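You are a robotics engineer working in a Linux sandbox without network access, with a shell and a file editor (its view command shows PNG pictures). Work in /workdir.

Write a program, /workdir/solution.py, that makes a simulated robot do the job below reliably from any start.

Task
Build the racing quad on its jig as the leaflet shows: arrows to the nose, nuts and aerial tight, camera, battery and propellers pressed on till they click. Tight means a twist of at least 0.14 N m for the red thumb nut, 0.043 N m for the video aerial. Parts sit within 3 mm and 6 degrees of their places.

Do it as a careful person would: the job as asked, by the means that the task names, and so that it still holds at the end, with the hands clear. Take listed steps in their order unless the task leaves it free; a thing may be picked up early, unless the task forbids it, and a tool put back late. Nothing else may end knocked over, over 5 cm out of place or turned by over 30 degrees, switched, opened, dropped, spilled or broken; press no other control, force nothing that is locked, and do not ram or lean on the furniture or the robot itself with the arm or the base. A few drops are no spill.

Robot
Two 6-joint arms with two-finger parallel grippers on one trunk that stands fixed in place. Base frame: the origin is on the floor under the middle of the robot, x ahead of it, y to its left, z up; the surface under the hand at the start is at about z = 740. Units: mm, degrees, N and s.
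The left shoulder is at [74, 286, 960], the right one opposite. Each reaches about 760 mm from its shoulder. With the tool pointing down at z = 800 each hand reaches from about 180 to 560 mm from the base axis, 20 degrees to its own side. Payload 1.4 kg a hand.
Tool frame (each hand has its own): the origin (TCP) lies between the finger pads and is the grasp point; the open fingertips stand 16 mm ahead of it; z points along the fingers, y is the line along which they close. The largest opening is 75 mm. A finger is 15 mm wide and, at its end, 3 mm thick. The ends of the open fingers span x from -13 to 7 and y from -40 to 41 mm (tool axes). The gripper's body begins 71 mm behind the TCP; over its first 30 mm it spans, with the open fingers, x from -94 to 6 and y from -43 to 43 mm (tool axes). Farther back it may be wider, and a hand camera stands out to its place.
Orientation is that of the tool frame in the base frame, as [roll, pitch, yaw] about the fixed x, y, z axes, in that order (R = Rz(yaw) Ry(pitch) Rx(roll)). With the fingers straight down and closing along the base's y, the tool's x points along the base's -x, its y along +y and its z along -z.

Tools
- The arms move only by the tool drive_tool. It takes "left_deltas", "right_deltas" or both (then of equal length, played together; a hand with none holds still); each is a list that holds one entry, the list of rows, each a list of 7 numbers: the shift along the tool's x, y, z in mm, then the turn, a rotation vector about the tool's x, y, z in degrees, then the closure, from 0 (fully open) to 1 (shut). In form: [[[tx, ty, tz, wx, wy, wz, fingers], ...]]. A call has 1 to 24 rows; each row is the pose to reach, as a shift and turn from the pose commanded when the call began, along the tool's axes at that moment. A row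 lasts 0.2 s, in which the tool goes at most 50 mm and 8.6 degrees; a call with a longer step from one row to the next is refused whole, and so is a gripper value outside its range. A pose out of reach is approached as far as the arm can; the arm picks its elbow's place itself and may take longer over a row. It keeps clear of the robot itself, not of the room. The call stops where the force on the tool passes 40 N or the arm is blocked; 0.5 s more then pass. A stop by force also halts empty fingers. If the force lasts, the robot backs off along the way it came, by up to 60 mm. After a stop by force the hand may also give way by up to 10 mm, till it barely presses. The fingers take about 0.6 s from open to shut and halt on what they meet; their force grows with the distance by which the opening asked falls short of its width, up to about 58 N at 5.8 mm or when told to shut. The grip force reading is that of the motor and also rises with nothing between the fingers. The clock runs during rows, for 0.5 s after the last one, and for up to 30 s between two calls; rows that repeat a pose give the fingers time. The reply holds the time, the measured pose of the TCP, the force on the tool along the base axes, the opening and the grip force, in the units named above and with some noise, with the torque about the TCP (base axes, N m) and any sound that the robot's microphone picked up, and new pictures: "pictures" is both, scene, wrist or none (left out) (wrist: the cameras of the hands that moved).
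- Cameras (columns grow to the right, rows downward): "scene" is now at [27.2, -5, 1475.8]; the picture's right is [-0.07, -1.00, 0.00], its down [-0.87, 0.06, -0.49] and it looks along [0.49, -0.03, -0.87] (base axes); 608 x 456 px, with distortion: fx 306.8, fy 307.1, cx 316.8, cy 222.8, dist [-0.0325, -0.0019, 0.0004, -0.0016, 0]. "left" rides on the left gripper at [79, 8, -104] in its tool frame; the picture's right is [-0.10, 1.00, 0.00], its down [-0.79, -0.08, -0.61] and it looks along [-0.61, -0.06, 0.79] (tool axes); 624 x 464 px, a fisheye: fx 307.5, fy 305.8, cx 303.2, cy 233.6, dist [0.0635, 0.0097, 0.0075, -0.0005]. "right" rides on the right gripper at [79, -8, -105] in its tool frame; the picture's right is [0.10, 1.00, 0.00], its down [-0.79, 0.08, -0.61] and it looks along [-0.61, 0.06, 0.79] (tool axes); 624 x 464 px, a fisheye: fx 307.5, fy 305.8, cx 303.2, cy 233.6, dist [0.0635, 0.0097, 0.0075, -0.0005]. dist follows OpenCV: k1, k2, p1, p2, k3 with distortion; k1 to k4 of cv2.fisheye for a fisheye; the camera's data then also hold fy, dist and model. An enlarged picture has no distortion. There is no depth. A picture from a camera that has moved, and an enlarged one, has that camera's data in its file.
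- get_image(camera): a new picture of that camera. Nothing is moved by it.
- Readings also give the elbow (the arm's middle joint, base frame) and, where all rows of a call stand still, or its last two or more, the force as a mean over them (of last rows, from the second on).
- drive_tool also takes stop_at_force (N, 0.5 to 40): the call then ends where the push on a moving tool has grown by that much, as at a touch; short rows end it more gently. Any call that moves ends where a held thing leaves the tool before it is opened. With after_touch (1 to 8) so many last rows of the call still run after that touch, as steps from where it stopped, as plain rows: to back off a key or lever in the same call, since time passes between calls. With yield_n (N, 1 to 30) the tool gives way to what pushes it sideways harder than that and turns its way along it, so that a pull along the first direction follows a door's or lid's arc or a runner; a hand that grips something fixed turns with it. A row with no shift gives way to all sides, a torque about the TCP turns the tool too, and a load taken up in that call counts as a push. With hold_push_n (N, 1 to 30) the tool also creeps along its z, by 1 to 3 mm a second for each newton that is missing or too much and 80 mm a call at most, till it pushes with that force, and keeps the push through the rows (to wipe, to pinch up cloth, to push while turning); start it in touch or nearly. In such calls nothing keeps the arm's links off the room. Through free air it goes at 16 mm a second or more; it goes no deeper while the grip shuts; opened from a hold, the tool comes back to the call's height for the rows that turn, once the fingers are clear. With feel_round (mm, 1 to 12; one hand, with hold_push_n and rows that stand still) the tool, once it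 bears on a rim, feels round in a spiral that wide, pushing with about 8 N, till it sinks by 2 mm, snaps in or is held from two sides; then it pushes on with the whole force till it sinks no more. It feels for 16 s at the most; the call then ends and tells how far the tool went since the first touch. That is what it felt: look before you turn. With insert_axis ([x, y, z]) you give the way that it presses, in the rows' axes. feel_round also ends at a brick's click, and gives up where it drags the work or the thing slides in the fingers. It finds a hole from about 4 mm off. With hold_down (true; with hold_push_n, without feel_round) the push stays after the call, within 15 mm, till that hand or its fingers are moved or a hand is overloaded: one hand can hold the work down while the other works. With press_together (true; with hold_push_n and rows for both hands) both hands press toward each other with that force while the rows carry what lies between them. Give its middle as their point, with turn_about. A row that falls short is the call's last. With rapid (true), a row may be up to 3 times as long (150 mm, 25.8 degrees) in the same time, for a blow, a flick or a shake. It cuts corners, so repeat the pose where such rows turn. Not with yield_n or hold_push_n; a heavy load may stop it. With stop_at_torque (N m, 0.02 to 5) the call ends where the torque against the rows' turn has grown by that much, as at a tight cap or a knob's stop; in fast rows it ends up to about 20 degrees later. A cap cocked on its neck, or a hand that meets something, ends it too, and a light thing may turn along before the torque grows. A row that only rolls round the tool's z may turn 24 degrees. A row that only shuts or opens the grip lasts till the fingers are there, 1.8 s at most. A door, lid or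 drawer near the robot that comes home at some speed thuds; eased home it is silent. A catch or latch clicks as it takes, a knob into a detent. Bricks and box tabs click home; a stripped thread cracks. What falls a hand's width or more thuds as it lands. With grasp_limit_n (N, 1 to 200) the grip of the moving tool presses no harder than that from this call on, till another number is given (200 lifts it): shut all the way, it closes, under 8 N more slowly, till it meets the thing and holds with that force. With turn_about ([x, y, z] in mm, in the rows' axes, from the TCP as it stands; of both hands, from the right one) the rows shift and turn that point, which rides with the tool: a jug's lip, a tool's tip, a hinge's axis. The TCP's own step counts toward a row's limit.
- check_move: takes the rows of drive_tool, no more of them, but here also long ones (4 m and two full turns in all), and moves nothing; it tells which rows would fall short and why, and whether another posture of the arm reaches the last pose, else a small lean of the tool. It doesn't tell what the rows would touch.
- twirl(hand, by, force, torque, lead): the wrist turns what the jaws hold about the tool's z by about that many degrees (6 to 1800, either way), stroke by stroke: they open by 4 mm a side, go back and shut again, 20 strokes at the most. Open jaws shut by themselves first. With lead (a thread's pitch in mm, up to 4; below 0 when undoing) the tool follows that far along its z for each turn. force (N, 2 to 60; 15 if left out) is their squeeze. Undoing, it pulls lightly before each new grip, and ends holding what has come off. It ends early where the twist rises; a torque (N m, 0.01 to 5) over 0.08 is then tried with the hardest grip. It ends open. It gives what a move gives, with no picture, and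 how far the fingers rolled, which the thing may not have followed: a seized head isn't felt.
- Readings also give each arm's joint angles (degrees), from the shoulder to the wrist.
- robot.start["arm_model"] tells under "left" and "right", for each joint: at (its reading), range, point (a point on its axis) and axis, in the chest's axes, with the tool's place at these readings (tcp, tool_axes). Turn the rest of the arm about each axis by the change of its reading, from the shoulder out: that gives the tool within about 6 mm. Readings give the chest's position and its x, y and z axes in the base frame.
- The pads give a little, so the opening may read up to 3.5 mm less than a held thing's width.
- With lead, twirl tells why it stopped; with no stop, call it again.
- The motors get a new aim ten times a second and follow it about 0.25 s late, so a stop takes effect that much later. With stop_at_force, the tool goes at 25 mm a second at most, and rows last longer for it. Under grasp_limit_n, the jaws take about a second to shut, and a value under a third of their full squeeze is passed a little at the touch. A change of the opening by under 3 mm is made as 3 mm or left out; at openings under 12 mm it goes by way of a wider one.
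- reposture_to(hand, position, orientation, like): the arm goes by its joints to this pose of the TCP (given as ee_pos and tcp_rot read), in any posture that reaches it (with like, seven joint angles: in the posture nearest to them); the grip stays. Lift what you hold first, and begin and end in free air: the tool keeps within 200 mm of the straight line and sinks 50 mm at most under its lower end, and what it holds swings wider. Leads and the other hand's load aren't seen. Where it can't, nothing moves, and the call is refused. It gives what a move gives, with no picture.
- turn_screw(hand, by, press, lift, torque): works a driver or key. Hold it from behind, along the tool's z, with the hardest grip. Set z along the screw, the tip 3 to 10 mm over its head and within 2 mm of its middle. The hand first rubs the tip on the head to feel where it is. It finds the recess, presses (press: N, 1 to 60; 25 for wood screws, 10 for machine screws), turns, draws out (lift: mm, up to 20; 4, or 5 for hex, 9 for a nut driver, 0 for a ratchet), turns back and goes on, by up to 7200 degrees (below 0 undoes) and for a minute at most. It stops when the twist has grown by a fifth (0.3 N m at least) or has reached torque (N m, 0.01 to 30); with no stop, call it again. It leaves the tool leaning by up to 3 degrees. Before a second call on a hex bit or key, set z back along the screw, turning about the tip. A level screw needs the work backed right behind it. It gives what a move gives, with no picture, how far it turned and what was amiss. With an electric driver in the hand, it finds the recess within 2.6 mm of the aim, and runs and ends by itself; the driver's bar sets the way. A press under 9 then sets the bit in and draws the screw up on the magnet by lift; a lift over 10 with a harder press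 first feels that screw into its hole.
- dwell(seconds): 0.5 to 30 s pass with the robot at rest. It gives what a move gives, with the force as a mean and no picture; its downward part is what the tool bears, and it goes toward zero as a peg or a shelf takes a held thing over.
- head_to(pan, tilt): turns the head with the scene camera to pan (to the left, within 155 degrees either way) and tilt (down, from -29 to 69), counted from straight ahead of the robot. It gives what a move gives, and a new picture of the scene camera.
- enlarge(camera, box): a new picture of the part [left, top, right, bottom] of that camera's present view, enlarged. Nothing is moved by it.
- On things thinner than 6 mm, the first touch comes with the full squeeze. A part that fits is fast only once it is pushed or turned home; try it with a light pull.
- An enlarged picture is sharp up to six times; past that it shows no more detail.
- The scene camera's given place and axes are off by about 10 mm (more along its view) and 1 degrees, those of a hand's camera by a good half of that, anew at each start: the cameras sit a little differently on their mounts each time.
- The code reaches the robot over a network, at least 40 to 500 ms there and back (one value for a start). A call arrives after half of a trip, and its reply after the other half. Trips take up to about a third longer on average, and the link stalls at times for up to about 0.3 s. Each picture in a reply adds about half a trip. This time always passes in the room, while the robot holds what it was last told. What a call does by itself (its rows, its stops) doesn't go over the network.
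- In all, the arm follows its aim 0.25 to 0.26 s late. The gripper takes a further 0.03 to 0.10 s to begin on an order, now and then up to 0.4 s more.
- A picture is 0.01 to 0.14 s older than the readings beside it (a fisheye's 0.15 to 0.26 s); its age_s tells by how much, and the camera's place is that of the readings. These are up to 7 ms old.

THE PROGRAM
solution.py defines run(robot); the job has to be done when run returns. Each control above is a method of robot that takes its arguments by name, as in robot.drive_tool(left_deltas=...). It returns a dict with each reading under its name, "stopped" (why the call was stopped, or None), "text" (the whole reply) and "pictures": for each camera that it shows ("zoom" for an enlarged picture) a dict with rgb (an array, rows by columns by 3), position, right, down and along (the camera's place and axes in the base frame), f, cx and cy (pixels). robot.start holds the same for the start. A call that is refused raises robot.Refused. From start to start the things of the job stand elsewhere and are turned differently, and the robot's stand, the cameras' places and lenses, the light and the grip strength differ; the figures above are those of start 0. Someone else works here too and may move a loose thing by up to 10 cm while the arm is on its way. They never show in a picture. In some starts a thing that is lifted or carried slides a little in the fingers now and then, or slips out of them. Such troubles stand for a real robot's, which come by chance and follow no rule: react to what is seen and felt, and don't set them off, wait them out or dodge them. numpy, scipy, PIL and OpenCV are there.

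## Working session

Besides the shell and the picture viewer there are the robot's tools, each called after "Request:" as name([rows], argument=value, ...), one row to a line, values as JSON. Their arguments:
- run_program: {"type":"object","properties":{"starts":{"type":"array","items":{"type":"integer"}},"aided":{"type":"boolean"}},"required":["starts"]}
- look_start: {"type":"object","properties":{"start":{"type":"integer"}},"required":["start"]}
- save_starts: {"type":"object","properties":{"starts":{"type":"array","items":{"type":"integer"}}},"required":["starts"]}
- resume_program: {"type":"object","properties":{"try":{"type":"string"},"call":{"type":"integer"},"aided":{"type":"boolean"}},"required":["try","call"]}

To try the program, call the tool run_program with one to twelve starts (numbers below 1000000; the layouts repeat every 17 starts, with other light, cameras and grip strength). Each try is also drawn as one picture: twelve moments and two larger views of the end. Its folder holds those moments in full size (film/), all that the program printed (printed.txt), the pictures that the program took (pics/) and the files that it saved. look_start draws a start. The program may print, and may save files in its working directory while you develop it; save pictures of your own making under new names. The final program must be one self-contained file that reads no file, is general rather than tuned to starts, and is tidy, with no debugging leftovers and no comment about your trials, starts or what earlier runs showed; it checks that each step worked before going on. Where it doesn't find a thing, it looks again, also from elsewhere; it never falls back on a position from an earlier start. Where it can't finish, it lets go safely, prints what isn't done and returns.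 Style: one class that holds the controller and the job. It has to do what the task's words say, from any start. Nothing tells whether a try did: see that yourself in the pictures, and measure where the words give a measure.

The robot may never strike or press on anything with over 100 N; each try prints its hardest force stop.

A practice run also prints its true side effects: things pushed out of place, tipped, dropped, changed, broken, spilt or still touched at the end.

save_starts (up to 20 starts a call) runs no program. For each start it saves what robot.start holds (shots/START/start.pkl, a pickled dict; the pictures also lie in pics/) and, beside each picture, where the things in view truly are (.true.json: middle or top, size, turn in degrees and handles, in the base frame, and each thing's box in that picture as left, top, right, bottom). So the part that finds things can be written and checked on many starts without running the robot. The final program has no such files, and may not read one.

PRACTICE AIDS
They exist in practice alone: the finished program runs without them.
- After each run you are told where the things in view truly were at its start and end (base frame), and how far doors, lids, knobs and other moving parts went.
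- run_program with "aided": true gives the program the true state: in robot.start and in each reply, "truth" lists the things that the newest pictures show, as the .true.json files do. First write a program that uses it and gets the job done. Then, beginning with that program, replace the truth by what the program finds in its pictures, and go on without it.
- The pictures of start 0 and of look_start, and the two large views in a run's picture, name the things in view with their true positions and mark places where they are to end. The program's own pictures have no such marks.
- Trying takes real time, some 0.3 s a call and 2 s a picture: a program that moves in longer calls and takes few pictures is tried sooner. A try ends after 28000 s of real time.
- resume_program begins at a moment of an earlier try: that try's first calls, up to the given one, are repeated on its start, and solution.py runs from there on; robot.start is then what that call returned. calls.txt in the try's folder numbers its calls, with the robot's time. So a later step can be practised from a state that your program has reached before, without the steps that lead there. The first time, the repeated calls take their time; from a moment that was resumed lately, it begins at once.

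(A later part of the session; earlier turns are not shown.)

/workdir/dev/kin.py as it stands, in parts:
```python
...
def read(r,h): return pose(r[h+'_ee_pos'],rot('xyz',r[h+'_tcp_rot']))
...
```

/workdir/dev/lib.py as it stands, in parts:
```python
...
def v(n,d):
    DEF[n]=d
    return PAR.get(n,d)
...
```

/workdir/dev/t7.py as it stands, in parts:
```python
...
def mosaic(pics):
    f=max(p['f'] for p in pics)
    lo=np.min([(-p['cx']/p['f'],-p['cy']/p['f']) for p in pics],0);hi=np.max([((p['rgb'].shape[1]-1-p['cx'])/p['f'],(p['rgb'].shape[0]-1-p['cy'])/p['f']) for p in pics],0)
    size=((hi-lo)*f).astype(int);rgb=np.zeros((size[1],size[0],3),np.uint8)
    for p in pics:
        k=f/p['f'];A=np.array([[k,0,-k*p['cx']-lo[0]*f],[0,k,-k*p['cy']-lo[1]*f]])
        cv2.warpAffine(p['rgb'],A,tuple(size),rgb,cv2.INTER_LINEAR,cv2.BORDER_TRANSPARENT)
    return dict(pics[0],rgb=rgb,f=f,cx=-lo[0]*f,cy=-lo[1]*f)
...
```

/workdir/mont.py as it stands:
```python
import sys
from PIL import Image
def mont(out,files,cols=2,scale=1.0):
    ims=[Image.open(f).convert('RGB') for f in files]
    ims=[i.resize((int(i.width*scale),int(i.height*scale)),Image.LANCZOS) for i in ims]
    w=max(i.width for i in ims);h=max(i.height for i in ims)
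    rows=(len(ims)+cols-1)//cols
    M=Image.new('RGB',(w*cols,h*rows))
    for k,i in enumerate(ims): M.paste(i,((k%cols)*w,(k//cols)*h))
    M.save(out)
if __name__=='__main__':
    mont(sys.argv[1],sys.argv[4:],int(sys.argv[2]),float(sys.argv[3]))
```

```bash
cd /workdir; cat src/c_robot.py src/d_vision.py src/e_arm.py
```

```text
# ---------------------------------------------------------------- the robot

def hand_shape(opening):
    """The fingers and their rail in the tool frame; a station is (z, back x, inner y, thickness in front and behind)."""
    stations = [(16, v('f.x0', -5), 0, v('f.t0', 2), v('f.u0', 2)), (v('f.z1', -8), v('f.x1', -26), v('f.i1', 0), v('f.t1', 7), v('f.u1', 5.5)),
                (-40, v('f.x2', -56), v('f.i2', 2), v('f.t2', 20), v('f.u2', 15)), (-56, -90, 3, 24, 24)]
    rings = [[(6, inner, z), (6, front, z), (x, back, z), (x, inner, z)] for z, x, inner, front, back in stations]
    form = shape([faceted((np.array(a + b) + (0, opening / 2, 0)) * (1, side, 1), BLACK, v('f.b', 0.8))
                  for a, b in zip(rings, rings[1:]) for side in (1, -1)] + [box(-90, 0, -43, 43, -80, -57, BLACK)])
    form.edges = form.edges[form.edges[:, 2] > -33]
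    return form

# ---------------------------------------------------------------- fitting models to pictures
# A body is a shape with a pose T, and what is believed of that pose: a mean (prior) and a
# covariance (spread) of the six-number step from it.  A view is a picture whose camera is such a body.

OPPONENT = np.array([[0.3, 0.3, 0.3], [0.707, -0.707, 0], [0.408, 0.408, -0.816]])


def spread_of(xy, z, tilt, yaw):
    return np.diag(np.square([xy, xy, z, tilt, tilt, yaw]))


def body(name, form, T, spread=None):
    return Record(name=name, form=form, T=T, prior=T, spread=spread, score=0.0, seen=0)


def settle(thing, T, spread):
    thing.T, thing.prior, thing.spread = T, T, spread


def tone(rgb):
    """Colours as brightness and two hues, in which a change of light is only an offset."""
    return (np.log(np.asarray(rgb, np.float32) + 10) @ OPPONENT.T).astype(np.float32)


def camera_pose(picture):
    return pose(picture["position"], np.array([picture["right"], picture["down"], picture["along"]]).T)


def make_view(picture, T=None, spread=None):
    rgb = picture["rgb"].astype(np.float32)
    view = body("view", None, camera_pose(picture) if T is None else T, spread)
    view.f, view.centre, view.size = picture["f"], np.array([picture["cx"], picture["cy"]]), np.array(rgb.shape[1::-1])
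    view.rgb, view.tones = cv2.GaussianBlur(rgb, (0, 0), 0.6), tone(cv2.GaussianBlur(rgb, (0, 0), 1.0))
    return view


def pixels(view, points):
    local = carry(inverse(view.T), points)
    return view.centre + view.f * local[..., :2] / np.maximum(local[..., 2:], 1e-3)


def sight_lines(view, uv):
    xy = (np.asarray(uv, float) - view.centre) / view.f
    return unit(np.concatenate([xy, np.ones_like(xy[..., :1])], -1)) @ view.T[:3, :3].T


def on_plane(view, uv, z):
    rays = sight_lines(view, uv)
    return view.T[:3, 3] + rays * (z - view.T[2, 3]) / np.minimum(rays[..., 2:], -1e-3)


def in_frame(view, uv, margin=0):
    return ((uv >= margin) & (uv <= view.size - 1 - margin)).all(-1)


def read_pixels(image, uv):
    uv = uv.astype(np.float32)
    grid = uv.reshape(len(uv), -1, 2)
    found = cv2.remap(image, grid, None, cv2.INTER_LINEAR, borderMode=cv2.BORDER_REPLICATE)
    return found.reshape(*uv.shape[:-1], *image.shape[2:])


def trace(scene, eye, rays):
    """What the rays meet among the bodies or on the table: depth, shaded colour and which body."""
    depth = (TABLE_Z - eye[2]) / np.minimum(rays[:, 2], -1e-3)
    colour, owner = np.tile(np.array(TABLE_BLUE, float), (len(rays), 1)), np.full(len(rays), -1)
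    for k, thing in enumerate(scene):
        back = inverse(thing.T)
        local_eye, local_rays = carry(back, eye), rays @ back[:3, :3].T
        offset = thing.form.middle - local_eye
        near = np.nonzero(offset @ offset - (local_rays @ offset) ** 2 < thing.form.radius ** 2)[0]
        if len(near):
            d, c, n = cast(thing.form, local_eye, local_rays[near])
            first = (d < depth[near]) | (np.isfinite(d) & (owner[near] < 0))
            shade = 0.58 + 0.42 * (n[first] @ thing.T[2, :3]).clip(-0.6, 1)
            depth[near[first]], colour[near[first]], owner[near[first]] = d[first], c[first] * shade[:, None], k
    return depth, colour, owner


def visible_edges(view, thing, scene, most=400):
    """Samples of the body's edges that should show in the view, with the tones on their two sides."""
    eye = view.T[:3, 3]
    edge = edge_points(thing.form, carry(inverse(thing.T), eye))
    index = np.nonzero(edge.usable & in_frame(view, pixels(view, carry(thing.T, edge.points)), 4))[0]
    if len(index) > 3 * most:
        index = index[np.linspace(0, len(index) - 1, 3 * most).astype(int)]
    points, across = carry(thing.T, edge.points[index]), edge.across[index] @ thing.T[:3, :3].T
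    distance = norm(points - eye)
    gap = np.maximum(1.5 * distance / view.f, 0.35 + 0.45 * edge.bevel[index])
    sides = np.vstack([points - across * gap[:, None], points + across * gap[:, None]])
    scene = [thing] + [other for other in scene if other is not thing]
    depth, colour, owner = trace(scene, eye, unit(sides - eye))
    depth, tones, owner = depth.reshape(2, -1) - distance, tone(colour).reshape(2, -1, 3), owner.reshape(2, -1)
    at_edge = (owner == 0) & (np.abs(depth) < 4 * gap + 0.5)
    keep = np.where(edge.outline[index], at_edge[0] & (depth[1] > -4 * gap - 0.5), at_edge[0] & at_edge[1])
    keep &= norm(tones[1] - tones[0]) > 0.16
    keep = np.nonzero(keep)[0]
    if len(keep) > most:
        keep = keep[np.linspace(0, len(keep) - 1, most).astype(int)]
    index, points = index[keep], points[keep]
    uv = pixels(view, points)
    tangent = unit(pixels(view, points + 0.1 * edge.tangent[index] @ thing.T[:3, :3].T) - uv)
    normal = tangent[:, ::-1] * (1, -1)
    normal *= np.sign(dot(normal, pixels(view, points + 0.1 * across[keep]) - uv))[:, None]
    return Record(view=view, thing=thing, index=index, points=edge.points[index], normal=normal,
                  inner=tones[0, keep], outer=tones[1, keep], outline=edge.outline[index])


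def likeness(seen, expected):
    """From 0 to 1: how well steps of tone across an edge agree with the expected ones."""
    size = norm(expected)
    share = dot(seen, expected) / size ** 2
    miss = np.sqrt(np.maximum(dot(seen, seen) / size ** 2 - share ** 2, 0))
    return np.clip(np.minimum(1.6 * share, 1) - 0.9 * miss / np.maximum(share, 0.6), 0, 1)


def find_edges(samples, reach):
    """Looks across each sampled edge, up to reach pixels either way, for its place in the picture."""
    view, normal = samples.view, samples.normal
    uv = pixels(view, carry(samples.thing.T, samples.points))
    offsets = np.arange(-reach - 3, reach + 4)
    line = uv[:, None] + offsets[:, None] * normal[:, None]
    beside = 1.2 * normal[:, None, ::-1] * (1, -1)
    tones = read_pixels(view.tones, line)
    rgb = sum(read_pixels(view.rgb, line + k * beside) for k in (-1, 0, 1)) / 3
    match = likeness(tones[:, 4:] - tones[:, :-4], (samples.outer - samples.inner)[:, None])[:, 1:-1]
    slope = norm(rgb[:, 2:] - rgb[:, :-2])[:, 1:-1]
    before, here, after = slope[:, :-2], slope[:, 1:-1], slope[:, 2:]
    peak = (here >= before) & (here > after)
    merit = match * peak * (0.5 + 0.5 * here / (here.max(1, keepdims=True) + 1e-6))
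    best = (merit * (1 - 0.5 * (offsets[3:-3] / (reach + 1)) ** 2)).argmax(1)
    pick = np.arange(len(uv)), best
    fine = 0.5 * (before - after)[pick] / np.minimum((before + after - 2 * here)[pick], -1e-6)
    samples.found = uv + normal * (offsets[3:-3][best] + fine.clip(-0.5, 0.5))[:, None]
    samples.match = match[pick] * peak[pick] * in_frame(view, samples.found, 2)
    samples.weight = samples.match * np.minimum(here[pick] / 20, 1) * np.where(samples.outline, 1, 0.5)


def misses(samples):
    """How far, in pixels, the found edges lie from the model's, and how that changes with the
    steps of the body and of the camera."""
    view, thing, normal = samples.view, samples.thing, samples.normal
    relative = inverse(view.T) @ thing.T
    local = carry(relative, samples.points)
    xy = local[:, :2] / local[:, 2:]
    pull = np.c_[normal, -dot(normal, xy)] * view.f / local[:, 2:]
    pull_body = pull @ relative[:3, :3]
    return (dot(samples.found - view.centre - view.f * xy, normal),
            np.c_[pull_body, np.radians(np.cross(samples.points, pull_body))],
            -np.c_[pull, np.radians(np.cross(local, pull))])


def fit(views, things, scene, reach=12, most=400):
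    """Moves the things and cameras that have a spread till the models lie on the pictures' edges.
    Each gets its remaining covariance as .doubt; each thing gets the share of its edges that
    were found as .score and their number as .seen."""
    free = [b for b in (*views, *things) if b.spread is not None]
    slot = {id(b): np.arange(6 * k, 6 * k + 6) for k, b in enumerate(free)}
    reaches = [r for r in (40, 24, 14, 8) if r < reach] + [5, 3, 3]
    for k, reach in enumerate([int(reach)] + reaches):
        if k in (0, len(reaches) - 2):
            sets = [visible_edges(view, thing, scene, most) for view in views for thing in things]
            sets = [s for s in sets if len(s.points) > 3]
        for samples in sets:
            find_edges(samples, reach)
        for softness in (0.8 * reach, 0.45 * reach, 0.25 * reach):
            H, g = np.zeros((6 * len(free),) * 2), np.zeros(6 * len(free))
            for b in free:
                info = np.linalg.inv(b.spread)
                H[np.ix_(slot[id(b)], slot[id(b)])] = info
                g[slot[id(b)]] = -info @ step_of(inverse(b.prior) @ b.T)
            for samples in sets:
                miss, by_body, by_camera = misses(samples)
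                weight = samples.weight / (1 + (miss / softness) ** 2) ** 2 / (0.5 + softness) ** 2
                movers = [(b, J) for b, J in ((samples.thing, by_body), (samples.view, by_camera)) if id(b) in slot]
                if movers:
                    where, J = np.concatenate([slot[id(b)] for b, _ in movers]), np.hstack([J for _, J in movers])
                    H[np.ix_(where, where)] += J.T @ (J * weight[:, None])
                    g[where] += J.T @ (miss * weight)
            steps = np.linalg.solve(H, g)
            for b in free:
                b.T = b.T @ pose_of(steps[slot[id(b)]])
    doubt = np.linalg.inv(H)
    for b in free:
        b.doubt = doubt[np.ix_(slot[id(b)], slot[id(b)])]
    for thing in things:
        mine = [s for s in sets if s.thing is thing]
        hits = np.concatenate([(s.match > 0.25) & (np.abs(misses(s)[0]) < 1.5) for s in mine] or [[]])
        thing.score, thing.seen = (hits.mean() if len(hits) else 0.0), int(hits.sum())
    return sets


def best_shift(sets, reach, stride):
    """The shift in the picture that lays the sampled edges best on it, and how well they then agree."""
    view = sets[0].view
    uv = np.vstack([pixels(view, carry(s.thing.T, s.points)) for s in sets])
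    normal, expected = np.vstack([s.normal for s in sets]), np.vstack([s.outer - s.inner for s in sets])
    keep = np.linspace(0, len(uv) - 1, min(len(uv), 160)).astype(int)
    span = np.arange(-(reach // stride), reach // stride + 1) * stride
    shifts = np.stack(np.meshgrid(span, span), -1).reshape(-1, 2)
    places, gap = uv[keep, None] + shifts, normal[keep, None] * (1.2 + 0.6 * stride)
    steps = read_pixels(view.tones, places + gap) - read_pixels(view.tones, places - gap)
    agreement = likeness(steps, expected[keep, None]).mean(0)
    return shifts[agreement.argmax()], agreement.max()


def swing(view, point, shift):
    """The turn about the camera that moves a point by a shift in the picture."""
    uv = pixels(view, point)
    axis = np.cross(sight_lines(view, uv), sight_lines(view, uv + shift))
    return pose(view.T[:3, 3]) @ pose(rotation=Rotation.from_rotvec(axis).as_matrix()) @ pose(-view.T[:3, 3])



# ---------------------------------------------------------------- an arm's joints and their errors
# A posture is (bearing, shoulder, elbow, wrist, side lean, roll); these functions take stacks of them too.

SIDES = {"left": 1, "right": -1}
UPPER_ARM, FOREARM, FOREARM_KINK = 264.0, np.hypot(245, 60), np.arctan2(60, 245)
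WRIST_IN_TOOL = np.array([-44.0, 0, -166.3])
LOWEST = np.array([-120, -40, 34, -80, -75, -108.0])
HIGHEST = np.array([120, 100, 152, 80, 75, 108.0])
DOWN = np.diag([-1.0, 1, -1])


def shoulder_of(side):
    return np.array([60.0, 300.0 * SIDES[side], 960.0])


def level_axes(bearing):
    """The level directions away from the shoulder and across that."""
    out = np.stack([np.cos(bearing), np.sin(bearing), 0 * bearing], -1)
    return out, np.cross(UP, out)


def links_of(side, posture):
    """The tool's pose and the places of the elbow and the wrist."""
    bearing, shoulder, elbow, wrist, lean, roll = np.radians(np.moveaxis(posture, -1, 0))[..., None]
    out, across = level_axes(bearing[..., 0])
    elbow_at = shoulder_of(side) + 20 * out + UPPER_ARM * (np.sin(shoulder) * out + np.cos(shoulder) * UP)
    slope = shoulder + elbow - FOREARM_KINK
    wrist_at = elbow_at + FOREARM * (np.sin(slope) * out + np.cos(slope) * UP)
    pitch = np.pi - shoulder - elbow - wrist
    down, ahead = np.sin(pitch) * out - np.cos(pitch) * UP, np.cos(pitch) * out + np.sin(pitch) * UP
    beside = np.cos(lean) * across - np.sin(lean) * down
    T = np.zeros((*bearing.shape[:-1], 4, 4))
    T[..., :3, :3] = np.stack([-np.cos(roll) * ahead - np.sin(roll) * beside, np.cos(roll) * beside - np.sin(roll) * ahead,
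                               np.cos(lean) * down + np.sin(lean) * across], -1)
    T[..., :3, 3], T[..., 3, 3] = wrist_at + 74 * down - T[..., :3, :3] @ WRIST_IN_TOOL, 1
    return T, elbow_at, wrist_at


def posture_of(side, T):
    """The posture with the tool at T; out of reach, the elbow comes out straight."""
    R = T[..., :3, :3]
    point = T[..., :3, 3] + R @ WRIST_IN_TOOL - shoulder_of(side)
    bearing = np.arctan2(point[..., 1], point[..., 0])
    out, across = level_axes(bearing)
    pitch = np.arctan2(dot(R[..., 2], out), -R[..., 2, 2])
    ahead = out * np.cos(pitch)[..., None] + UP * np.sin(pitch)[..., None]
    far, high = norm(point[..., :2]) - 20 - 74 * np.sin(pitch), point[..., 2] + 74 * np.cos(pitch)
    bend = np.arccos(np.clip((far ** 2 + high ** 2 - UPPER_ARM ** 2 - FOREARM ** 2) / (2 * UPPER_ARM * FOREARM), -1, 1))
    shoulder = np.arctan2(far, high) - np.arctan2(FOREARM * np.sin(bend), UPPER_ARM + FOREARM * np.cos(bend))
    elbow = bend + FOREARM_KINK
    return np.degrees(np.stack([bearing, shoulder, elbow, np.pi - pitch - shoulder - elbow,
                                np.arcsin(np.clip(dot(R[..., 2], across), -1, 1)),
                                np.arctan2(-dot(R[..., 1], ahead), -dot(R[..., 0], ahead))], -1))


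# The errors of an arm's readings, with their likely sizes: where the arm stands, the joints' zeros,
# their sag under the arm's weight, their play near the last look, and the camera's seat.
STAND, ZEROS, SAG, PLAY, SEAT = (slice(6 * k, 6 * k + 6) for k in range(5))
ERROR_SIZES = np.array([8, 8, 4, 0.3, 0.3, 1, 1.5, 1.5, 1.5, 1.5, 1.5, 1.5, 0.2, 1, 1, 1, 1, 0.3,
                        0.2, 0.15, 0.15, 0.2, 0.25, 0.3, 0.5, 0.5, 0.5, 0.4, 0.4, 0.3])


def likeness_of_postures(a, b):
    return 0.85 * np.exp(-norm(a - b) / 40)


def joint_errors(arm, errors, posture):
    bearing, shoulder, elbow, wrist, lean, roll = np.radians(np.moveaxis(posture, -1, 0))
    forearm = np.sin(shoulder + elbow - FOREARM_KINK)
    loads = np.stack([bearing, np.sin(shoulder) + 0.6 * forearm - 1, forearm - 1, np.sin(shoulder + elbow + wrist),
                      np.sin(lean), np.sin(roll)], -1)
    near = np.minimum(likeness_of_postures(posture, arm.last_look) / 0.85, 1)[..., None]
    return errors[ZEROS] + errors[SAG] * loads + errors[PLAY] * near


def stand_error(arm, errors):
    return pose(shoulder_of(arm.side)) @ pose_of(errors[STAND]) @ pose(-shoulder_of(arm.side))


def true_tool(arm, read, errors):
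    posture = posture_of(arm.side, read)
    return stand_error(arm, errors) @ links_of(arm.side, posture + joint_errors(arm, errors, posture))[0]


def true_camera(arm, read, errors):
    return true_tool(arm, read, errors) @ pose_of(errors[SEAT]) @ arm.mount


def posture_for(arm, T):
    """The posture to command so that the tool truly gets to T."""
    posture = posture_of(arm.side, inverse(stand_error(arm, arm.errors)) @ T)
    return posture - joint_errors(arm, arm.errors, posture - joint_errors(arm, arm.errors, posture))


def expect_camera(arm, read):
    """Carries what is known of the errors over to a new look; gives the camera's likely pose and spread."""
    posture = posture_of(arm.side, read)
    kept = np.ones(len(ERROR_SIZES))
    kept[PLAY] = likeness_of_postures(posture, arm.last_look)
    arm.errors, arm.last_look = arm.errors * kept, posture
    arm.doubt = arm.doubt * np.outer(kept, kept) + np.diag((1 - kept ** 2) * ERROR_SIZES ** 2)
    T = true_camera(arm, read, arm.errors)
    nudged = arm.errors + 0.01 * np.eye(len(ERROR_SIZES))
    arm.effects = np.array([step_of(inverse(T) @ true_camera(arm, read, e)) for e in nudged]).T / 0.01
    return T, arm.effects @ arm.doubt @ arm.effects.T + spread_of(0.05, 0.05, 0.02, 0.02)


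def learn_errors(arm, view):
    """Takes the fitted pose of the camera into the arm's errors."""
    gain = arm.doubt @ arm.effects.T @ np.linalg.inv(view.spread)
    arm.errors = arm.errors + gain @ step_of(inverse(view.prior) @ view.T)
    arm.doubt = arm.doubt - gain @ (view.spread - view.doubt) @ gain.T
```

```bash
cd /workdir; cat dev/lib.py dev/ba.py dev/e4.py dev/t7.py; ls runs
```

```text
import sys,os,pickle,json,time,glob
os.environ['OMP_NUM_THREADS']='1';os.environ['OPENBLAS_NUM_THREADS']='1'
PAR=json.load(open('/workdir/dev/par.json')) if os.path.exists('/workdir/dev/par.json') else {}
DEF={}
def v(n,d):
    DEF[n]=d
    return PAR.get(n,d)
for _f in sorted(glob.glob('/workdir/src/*.py')): exec(compile(open(_f).read(),_f,'exec'))
np.set_printoptions(precision=2,suppress=True,linewidth=200)
def overlay(view,sets,scale=1,crop=None):
    im=cv2.resize(np.clip(view.rgb,0,255).astype(np.uint8),None,fx=scale,fy=scale,interpolation=cv2.INTER_CUBIC)
    for s in sets:
        if s.view is not view: continue
        uv=(pixels(view,carry(s.thing.T,s.points))+.5)*scale-.5
        ok=(s.match>.25)&(np.abs(misses(s)[0])<1.5) if hasattr(s,'found') else np.ones(len(uv),bool)
        for p,o in zip(uv,ok): cv2.circle(im,(int(p[0]*16),int(p[1]*16)),14,(0,255,0) if o else (255,0,255),-1,cv2.LINE_AA,4)
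    return im
def tile(ims,cols,f):
    h=max(i.shape[0] for i in ims);w=max(i.shape[1] for i in ims)
    M=np.zeros((h*((len(ims)+cols-1)//cols),w*cols,3),np.uint8)
    for k,i in enumerate(ims): M[(k//cols)*h:(k//cols)*h+i.shape[0],(k%cols)*w:(k%cols)*w+i.shape[1]]=i
    cv2.imwrite(f,M[...,::-1])
def undistort(p,f=330,size=(760,620),c=(380,330)):
    u,w=np.meshgrid(np.arange(size[0]),np.arange(size[1]));x=(u-c[0])/f;y=(w-c[1])/f
    r=np.hypot(x,y)+1e-9;t=np.arctan(r);k=p['dist'];t2=t*t
    s=t*(1+t2*(k[0]+t2*(k[1]+t2*(k[2]+t2*k[3]))))/r
    q=dict(p);q.update(rgb=cv2.remap(p['rgb'],(p['cx']+p['f']*x*s).astype('f4'),(p['cy']+p['fy']*y*s).astype('f4'),cv2.INTER_CUBIC),f=f,cx=c[0],cy=c[1]);return q
# bundle adjustment of model parameters. groups = list of (views, world); views with .link share a pose with another
exec(open('/workdir/dev/lib.py').read())
MAKERS={'j':['jig'],'b':['bottom plate'],'t':['top plate'],'a':['green arm','purple arm'],'d':['red board','blue board','yellow board'],'s':['sleeve'],'n':['nut'],'e':['aerial'],'c':['camera'],'y':['battery'],"p":["green propeller"],'r':['tray'],'k':['rack'],'f':['finger']}
def maker(pre):
    return {'j':jig_shape,'b':bottom_plate_shape,'t':top_plate_shape,'a':lambda:arm_shape(GREEN),'d':lambda:board_shape(RED,WHITE),'s':sleeve_shape,'n':nut_shape,'e':aerial_shape,'c':camera_shape,'y':battery_shape,'p':lambda:propeller_shape(GREEN,1),'r':tray_shape,'k':rack_shape,'f':lambda:hand_shape(75)}[pre]()
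def ba(groups,names,reaches,sig=1.0,most=700,fixed={}):
    PAR.update(fixed)
    for reach in reaches:
        F=make_forms()
        for V,W in groups:
            for b in W:
                if b.name in F: b.form=F[b.name]
        names=[n for n in names if n not in fixed]
        alt={}
        for n in names:
            base=maker(n[0]);old=PAR.get(n,DEF[n])
            for eps in (1e-3,-1e-3):
                PAR[n]=old+eps;f=maker(n[0]);PAR[n]=old
                if len(f.edges)==len(base.edges): alt[n]=(f,eps);break
        free=[b for V,W in groups for b in (*V,*W) if b.spread is not None and not hasattr(b,'link')]
        slot={id(b):np.arange(6*k,6*k+6) for k,b in enumerate(free)}
        N0=6*len(free);N=N0+len(names)
        sets=[]
        for V,W in groups:
            for view in V:
                for b in W:
                    if getattr(b,'only',view) is not view: continue
                    s=visible_edges(view,b,[o for o in W if getattr(o,'only',view) is view],most)
                    if len(s.points)>3:
                        find_edges(s,max(3,int(reach*view.f/norm(b.T[:3,3]-view.T[:3,3]))));s.d={}
                        eye=carry(inverse(b.T),view.T[:3,3])
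                        for k,n in enumerate(names):
                            if b.name in MAKERS[n[0]] and n in alt:
                                d=(edge_points(alt[n][0],eye).points[s.index]-s.points)/alt[n][1];d[norm(d)>10]=0
                                if np.abs(d).max()>1e-3: s.d[k]=d
                        s.reach=max(3,reach*view.f/norm(b.T[:3,3]-view.T[:3,3]));sets.append(s)
        for soft in (.8,.5,.3,.3):
            H=np.zeros((N,N));g=np.zeros(N)
            for b in free:
                info=np.linalg.inv(b.spread);i=slot[id(b)];H[np.ix_(i,i)]=info;g[i]=-info@step_of(inverse(b.prior)@b.T)
            for k,n in enumerate(names): H[N0+k,N0+k]=1/sig**2;g[N0+k]=-(PAR.get(n,DEF[n])-DEF[n])/sig**2
            for s in sets:
                m,Jb,Jc=misses(s);so=soft*s.reach;w=s.weight/(1+(m/so)**2)**2/(.5+so)**2
                vv=getattr(s.view,'link',s.view)
                mv=[(slot[id(b)],J) for b,J in ((s.thing,Jb),(vv,Jc)) if id(b) in slot]
                mv+=[([N0+k],dot(Jb[:,:3],d)[:,None]) for k,d in s.d.items()]
                if not mv: continue
                i=np.concatenate([a for a,_ in mv]);J=np.hstack([a for _,a in mv])
                H[np.ix_(i,i)]+=J.T@(J*w[:,None]);g[i]+=J.T@(m*w)
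            x=np.linalg.solve(H,g)
            for b in free: b.T=b.T@pose_of(x[slot[id(b)]])
            for V,W in groups:
                for view in V:
                    if hasattr(view,'link'): view.T=view.link.T
            for k,n in enumerate(names): PAR[n]=PAR.get(n,DEF[n])+x[N0+k]
            for s in sets:
                for k,d in s.d.items(): s.points=s.points+d*x[N0+k]
        m=np.concatenate([misses(s)[0][s.match>.25] for s in sets]);print('reach',reach,'n',len(m),'med',np.median(abs(m)).round(3),'in',(abs(m)<1.5).mean().round(3))
    sd=np.sqrt(np.diag(np.linalg.inv(H))[N0:])
    return sets,dict(zip(names,sd))
def report(sd):
    last=None
    for n,s in sd.items():
        print(('\n' if n[0]!=last else '')+f'{n}={PAR[n]:.2f}'+('?' if s>.25 else ''),end=' ');last=n[0]
    print()
def lock(V,W,reach=90,fr=24):
    sets=[s for s in (visible_edges(V,b,W) for b in W) if len(s.points)>3]
    if not sets: return 0
    best=None;T0=V.T
    for roll in (0,-2,2,-4,4):
        V.T=T0@flat(0,0,0,roll);sh,a=best_shift(sets,reach,4)
        if best is None or a>best[0]: best=a,inverse(swing(V,V.T[:3,3]+200*sight_lines(V,V.size/2),sh))@V.T
    V.T=best[1];keep=[b.spread for b in W]
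    for b in W: b.spread=None
    fit([V],W,W,fr)
    for b,k in zip(W,keep): b.spread=k
    n=sum(b.seen for b in W);return n/max(1,sum(b.seen/max(b.score,.01) for b in W)),n
import pickle
def run(robot):
    log=[robot.start];r=robot.start
    aim={h:pose(r[h+'_ee_pos'],turn('xyz',r[h+'_tcp_rot'])) for h in SIDES}
    rows={}
    for h in SIDES:
        a=posture_of(h,aim[h]);b=np.array([10*SIDES[h],-20,90,75,0,0.])
        rows[h+'_deltas']=[[[*map(float,step_of(inverse(aim[h])@T)),0.] for T in links_of(h,np.linspace(a,b,21)[1:])[0]]]
    r=robot.drive_tool(**rows);log.append(r);print(r['stopped'],r['left_ee_pos'],r['right_ee_pos'])
    log.append(robot.head_to(pan=0,tilt=58))
    r=robot.enlarge(camera='scene',box=[0,0,608,456]);log.append(r)
    V=make_view(r['pictures']['zoom']);S=log[-2]['pictures']['scene']
    lab=V.tones;m=(lab[...,2]<-.12)&(lab[...,1]<-.05)&(lab[...,0]>3.4)
    m=cv2.morphologyEx(m.astype('u1'),cv2.MORPH_OPEN,np.ones((3,3)))
    n,l,st,_=cv2.connectedComponentsWithStats(m);ys,xs=np.nonzero(np.isin(l,1+np.nonzero(st[1:,4]>400)[0]))
    uv=(np.c_[xs,ys]-V.centre)/V.f*S['f']+(S['cx'],S['cy']);lo,hi=uv.min(0)-4,uv.max(0)+4;print(lo,hi)
    w=152*S['f']/307;hh=w*.75
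    for y in np.linspace(lo[1],hi[1]-hh,int(np.ceil((hi[1]-lo[1])/(hh-3)))):
        for x in np.linspace(lo[0],hi[0]-w,int(np.ceil((hi[0]-lo[0])/(w-3)))):
            log.append(robot.enlarge(camera='scene',box=[int(max(0,x)),int(y),int(min(608,x+w)),int(y+hh)]))
    for h in SIDES: log.append(robot.enlarge(camera=h,box=[100,0,524,424]))
    pickle.dump(log,open('log.pkl','wb'))
exec(open('/workdir/dev/lib.py').read())
def mosaic(pics):
    f=max(p['f'] for p in pics)
    lo=np.min([(-p['cx']/p['f'],-p['cy']/p['f']) for p in pics],0);hi=np.max([((p['rgb'].shape[1]-1-p['cx'])/p['f'],(p['rgb'].shape[0]-1-p['cy'])/p['f']) for p in pics],0)
    size=((hi-lo)*f).astype(int);rgb=np.zeros((size[1],size[0],3),np.uint8)
    for p in pics:
        k=f/p['f'];A=np.array([[k,0,-k*p['cx']-lo[0]*f],[0,k,-k*p['cy']-lo[1]*f]])
        cv2.warpAffine(p['rgb'],A,tuple(size),rgb,cv2.INTER_LINEAR,cv2.BORDER_TRANSPARENT)
    return dict(pics[0],rgb=rgb,f=f,cx=-lo[0]*f,cy=-lo[1]*f)
if __name__=='__main__':
  ims=[]
  for s in range(12):
    L=pickle.load(open(f'/workdir/runs/004_start{s}/log.pkl','rb'))
    print(s,[(r['stopped']) for n,k,r in L if n=='drive_tool'],L[1][2]['right_ee_pos'],L[1][2]['right_wrist_force'],L[1][2]['left_wrist_force'])
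    p=mosaic([r['pictures']['zoom'] for n,k,r in L if n=='enlarge']);print(p['f'],p['rgb'].shape)
    ims.append(p['rgb'])
  tile([ims[i] for i in (1,5,6,9,10,11)],2,'/workdir/v/a.png')
002_start1
003_start0
004_start0
004_start1
004_start10
004_start11
004_start2
004_start3
004_start4
004_start5
004_start6
004_start7
004_start8
004_start9
005_start9
006_start10
007_start0
007_start3
008_start11
008_start12
008_start13
008_start14
```

```bash
cd /workdir; cat > dev/t9.py <<'E'
exec(open('/workdir/dev/t7.py').read().split("if __name__")[0])
ims=[]
for s in (11,12,13,14):
    L=pickle.load(open(f'/workdir/runs/008_start{s}/log.pkl','rb'))
    p=mosaic([r['pictures']['zoom'] for r in L[4:-2]]);print(p['f'],p['rgb'].shape,len(L)-6)
    cv2.imwrite(f'v/m{s}.png',p['rgb'][...,::-1])
E
python dev/t9.py; ls runs/003_start0/pics; python -c "
import json;print(json.dumps(json.load(open('/workdir/shots/0/pics/000_scene.true.json')))[:1500])"; ls shots/0 shots/0/pics
```

```text
1221.3 (668, 2264, 3) 8
1221.0 (712, 2458, 3) 10
1216.6 (624, 2233, 3) 8
1218.2 (687, 2358, 3) 8
000_left.json
000_left.png
000_right.json
000_right.png
000_scene.json
000_scene.png
001_left.json
001_left.png
001_right.json
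001_right.png
001_scene.json
001_scene.png
002_scene.json
002_scene.png
003_zoom.json
003_zoom.png
004_zoom.json
004_zoom.png
005_zoom.json
005_zoom.png
006_zoom.json
006_zoom.png
007_zoom.json
007_zoom.png
008_zoom.json
008_zoom.png
009_zoom.json
009_zoom.png
010_zoom.json
010_zoom.png
{"time_s": 0.0, "things": [{"name": "bottom plate", "centre": [394.0, -395.0, 768.0], "size": [179.0, 62.0, 57.0], "yaw": 127.0, "tilt": 0, "foot_top_z": [740.0, 796.0], "box": [423, 214, 471, 258]}, {"name": "green motor arm", "centre": [335.0, 194.0, 755.0], "size": [104.0, 28.0, 30.0], "yaw": 94.0, "tilt": 0, "foot_top_z": [740.0, 770.0], "box": [211, 260, 240, 273]}, {"name": "green motor arm", "centre": [460.0, 205.0, 755.0], "size": [104.0, 28.0, 30.0], "yaw": 88.0, "tilt": 0, "foot_top_z": [740.0, 770.0], "box": [212, 217, 225, 229]}, {"name": "purple motor arm", "centre": [363.0, 219.0, 755.0], "size": [104.0, 28.0, 30.0], "yaw": 109.0, "tilt": 0, "foot_top_z": [740.0, 770.0], "box": [202, 248, 243, 267]}, {"name": "purple motor arm", "centre": [489.0, 178.0, 755.0], "size": [104.0, 28.0, 30.0], "yaw": 59.0, "tilt": 0, "foot_top_z": [740.0, 770.0]}, {"name": "red speed controller board", "centre": [363.0, -74.0, 746.0], "size": [38.0, 38.0, 12.0], "yaw": -130.0, "tilt": 0, "foot_top_z": [740.0, 752.0], "box": [325, 242, 344, 260]}, {"name": "blue flight controller board", "centre": [471.0, -124.0, 746.0], "size": [38.0, 38.0, 12.0], "yaw": -85.0, "tilt": 0, "foot_top_z": [740.0, 752.0], "box": [341, 208, 356, 222]}, {"name": "yellow video transmitter board", "centre": [321.0, -7.0, 746.0], "size": [38.0, 38.0, 12.0], "yaw": -53.0, "tilt": 0, "foot_top_z": [740.0, 752.0], "box": [300, 257, 319, 276]}, {"name": "top plate", "centre": [433.0, -240.0, 759.0], "size": [126
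shots/0:
pics
start.pkl

shots/0/pics:
000_left.json
000_left.png
000_left.true.json
000_right.json
000_right.png
000_right.true.json
000_scene.json
000_scene.png
000_scene.true.json
```

View /workdir/v/m13.png

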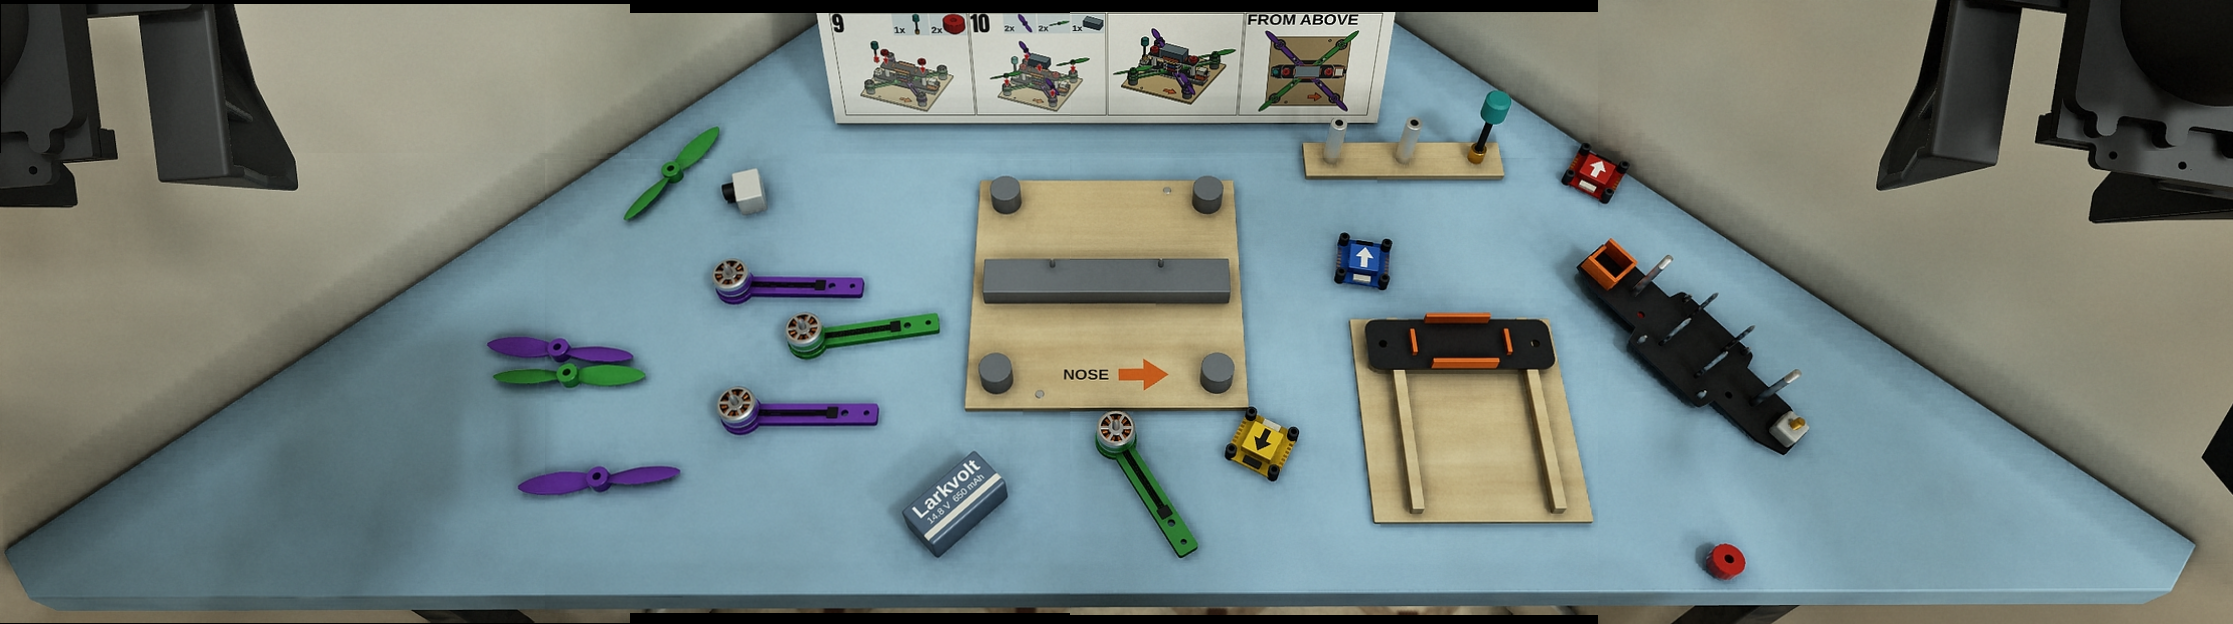

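View /workdir/v/m11.png

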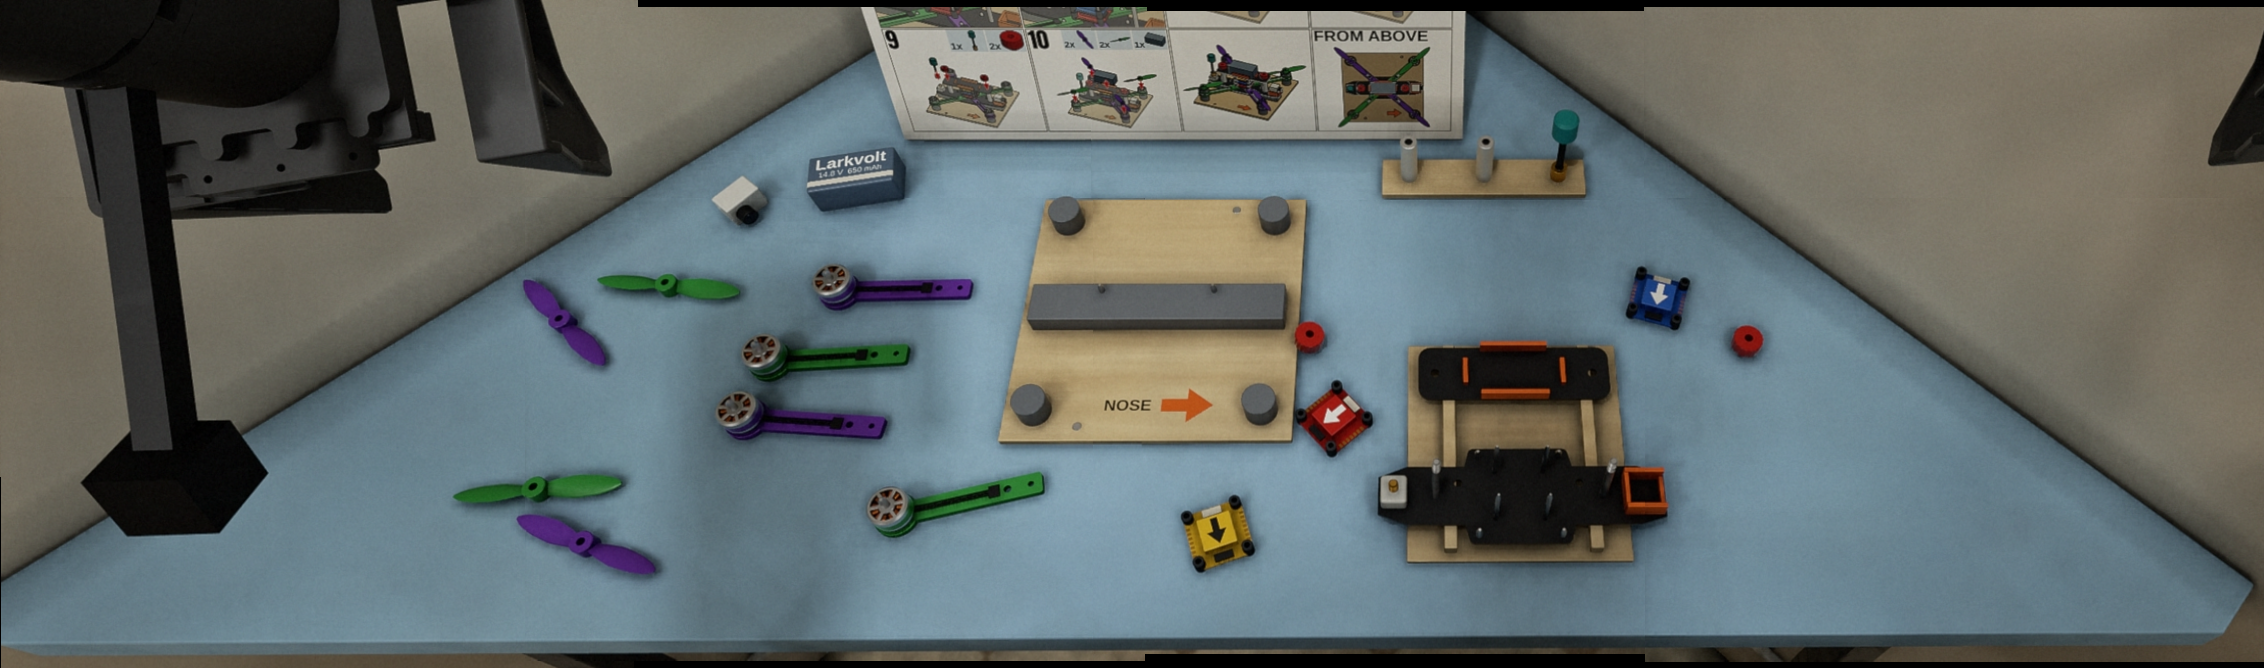

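```bash
cd /workdir; ls runs/008_start13/pics | grep png; python mont.py v/a.png 2 1 runs/008_start13/pics/012_zoom.png runs/008_start13/pics/013_zoom.png; cat runs/008_start13/calls.txt | cut -c1-150; cat runs/008_start13/pics/012_zoom.json; cat dev/t8.py; python - <<'E'
import pickle
L=pickle.load(open('/workdir/runs/008_start13/log.pkl','rb'))
print(L[1]['text']); print({k:(v if k!='rgb' else v.shape) for k,v in L[0]['pictures']['left'].items()}); print(L[0].keys())
E
```

```text
000_left.png
000_right.png
000_scene.png
002_scene.png
003_zoom.png
004_zoom.png
005_zoom.png
006_zoom.png
007_zoom.png
008_zoom.png
009_zoom.png
010_zoom.png
011_zoom.png
012_zoom.png
013_zoom.png
1 4.6 s drive_tool
2 5.7 s head_to
3 5.8 s enlarge
4 6.0 s enlarge
5 6.1 s enlarge
6 6.2 s enlarge
7 6.3 s enlarge
8 6.4 s enlarge
9 6.5 s enlarge
10 6.7 s enlarge
11 6.8 s enlarge
12 6.9 s enlarge
13 7.0 s enlarge
{"position": [172.2, 328.4, 1166.3], "right": [-0.0916, 0.9941, 0.0582], "down": [0.3085, -0.0273, 0.9508], "along": [0.9469, 0.105, -0.3042], "f": 326.0, "cx": 294.6, "cy": 353.6, "age_s": 0.22}exec(open('/workdir/dev/lib.py').read())
def rd(r,h): return pose(r[h+'_ee_pos'],turn('xyz',r[h+'_tcp_rot']))
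L=pickle.load(open('/workdir/runs/005_start9/log.pkl','rb'))
V,W,P=pickle.load(open('/workdir/dev/ba9c.pkl','rb'))
F=make_forms()
for b in W:b.form=F[b.name];b.spread=None
r=L[0][2]
for h in SIDES:
    T=rd(r,h);q=posture_of(h,T);print(q,np.abs(links_of(h,q)[0]-T).max(),links_of(h,q)[1],r[h+'_elbow'])
    hand=body('hand',hand_shape(75),T);x=make_view(undistort(r['pictures'][h],400,(624,400),(312,150)),spread=spread_of(4,4,.5,.5))
    exec(open('/workdir/dev/ba.py').read().split("def lock")[1].join(["def lock",""]))
    print(lock(x,[hand],40,8),step_of(inverse(x.prior)@x.T))
    arm=Record(side=h,errors=0*ERROR_SIZES,doubt=np.diag(ERROR_SIZES**2),last_look=q,mount=inverse(T)@x.T)
    for x in V[6:]:
        if x.hand!=h or x.i in(75,): continue
        read=rd(L[x.i-1][2],h);T0=x.T
        x.prior,x.spread=expect_camera(arm,read)
        fit([x],W,W,3)
        e=inverse(x.prior)@x.T;d=step_of(e)
        tip=carry(x.T,carry(inverse(arm.mount),[0,0,10]))-carry(x.prior,carry(inverse(arm.mount),[0,0,10]))
        learn_errors(arm,x)
        print(x.i,d,'tip',tip,'chi',np.sqrt(d@np.linalg.inv(x.spread)@d).round(1),'res',step_of(inverse(true_camera(arm,read,arm.errors))@x.T)[:3],np.abs(links_of(h,posture_for(arm,true_tool(arm,read,arm.errors)))[0]-read).max().round(3))
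    print(arm.errors.reshape(5,6))
time: 4.6
left_ee_pos: [296.8, 341.6, 1125.0]
left_tcp_rot: [179.9, 34.5, -170.3]
left_wrist_force: [0.9, 0.7, 1.2]
left_ft_torque: [0.01, 0.02, 0.04]
left_opening: 74.9
left_grasp_force: 0.0
left_joint angles: [-9.9, -19.8, 0.0, 90.0, 75.3, 90.0, -0.2]
left_elbow: [-9.1, 288.1, 1208.2]
right_ee_pos: [298.7, -340.0, 1125.8]
right_tcp_rot: [179.7, 34.8, 169.9]
right_wrist_force: [0.6, 0.8, -0.3]
right_ft_torque: [0.0, -0.04, -0.02]
right_opening: 74.9
right_grasp_force: 0.0
right_joint angles: [-9.6, -19.7, 0.0, 89.8, 75.1, 89.9, 0.4]
right_elbow: [-8.0, -288.0, 1208.9]
left joints allow a turn about the tool's z of: [130.0, -130.0]
right joints allow a turn about the tool's z of: [130.0, -130.0]
chest position: [-0.0, 0.1, 960.0]
chest axes: [[1.0, 0.0, 0.0], [0.0, 1.0, 0.0], [0.0, 0.0, 1.0]]
head pan, tilt: [-2.5, 60.2]
{'position': array([ 180.8,   91.1, 1121.7]), 'right': array([ 0.099 ,  0.9951, -0.0093]), 'down': array([ 0.7859, -0.0724,  0.614 ]), 'along': array([ 0.6104, -0.0681, -0.7892]), 'f': 307.5, 'cx': 303.2, 'cy': 233.6, 'fy': 305.8, 'dist': array([ 0.0635,  0.0097,  0.0075, -0.0005]), 'model': 'fisheye', 'age_s': 0.217, 'rgb': (464, 624, 3)}
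dict_keys(['stopped', 'text', 'time', 'left_ee_pos', 'left_tcp_rot', 'left_wrist_force', 'left_ft_torque', 'left_opening', 'left_grasp_force', 'left_joint angles', 'left_elbow', 'right_ee_pos', 'right_tcp_rot', 'right_wrist_force', 'right_ft_torque', 'right_opening', 'right_grasp_force', 'right_joint angles', 'right_elbow', 'chest position', 'chest axes', 'head pan, tilt', 'pictures', 'arm_model'])
```

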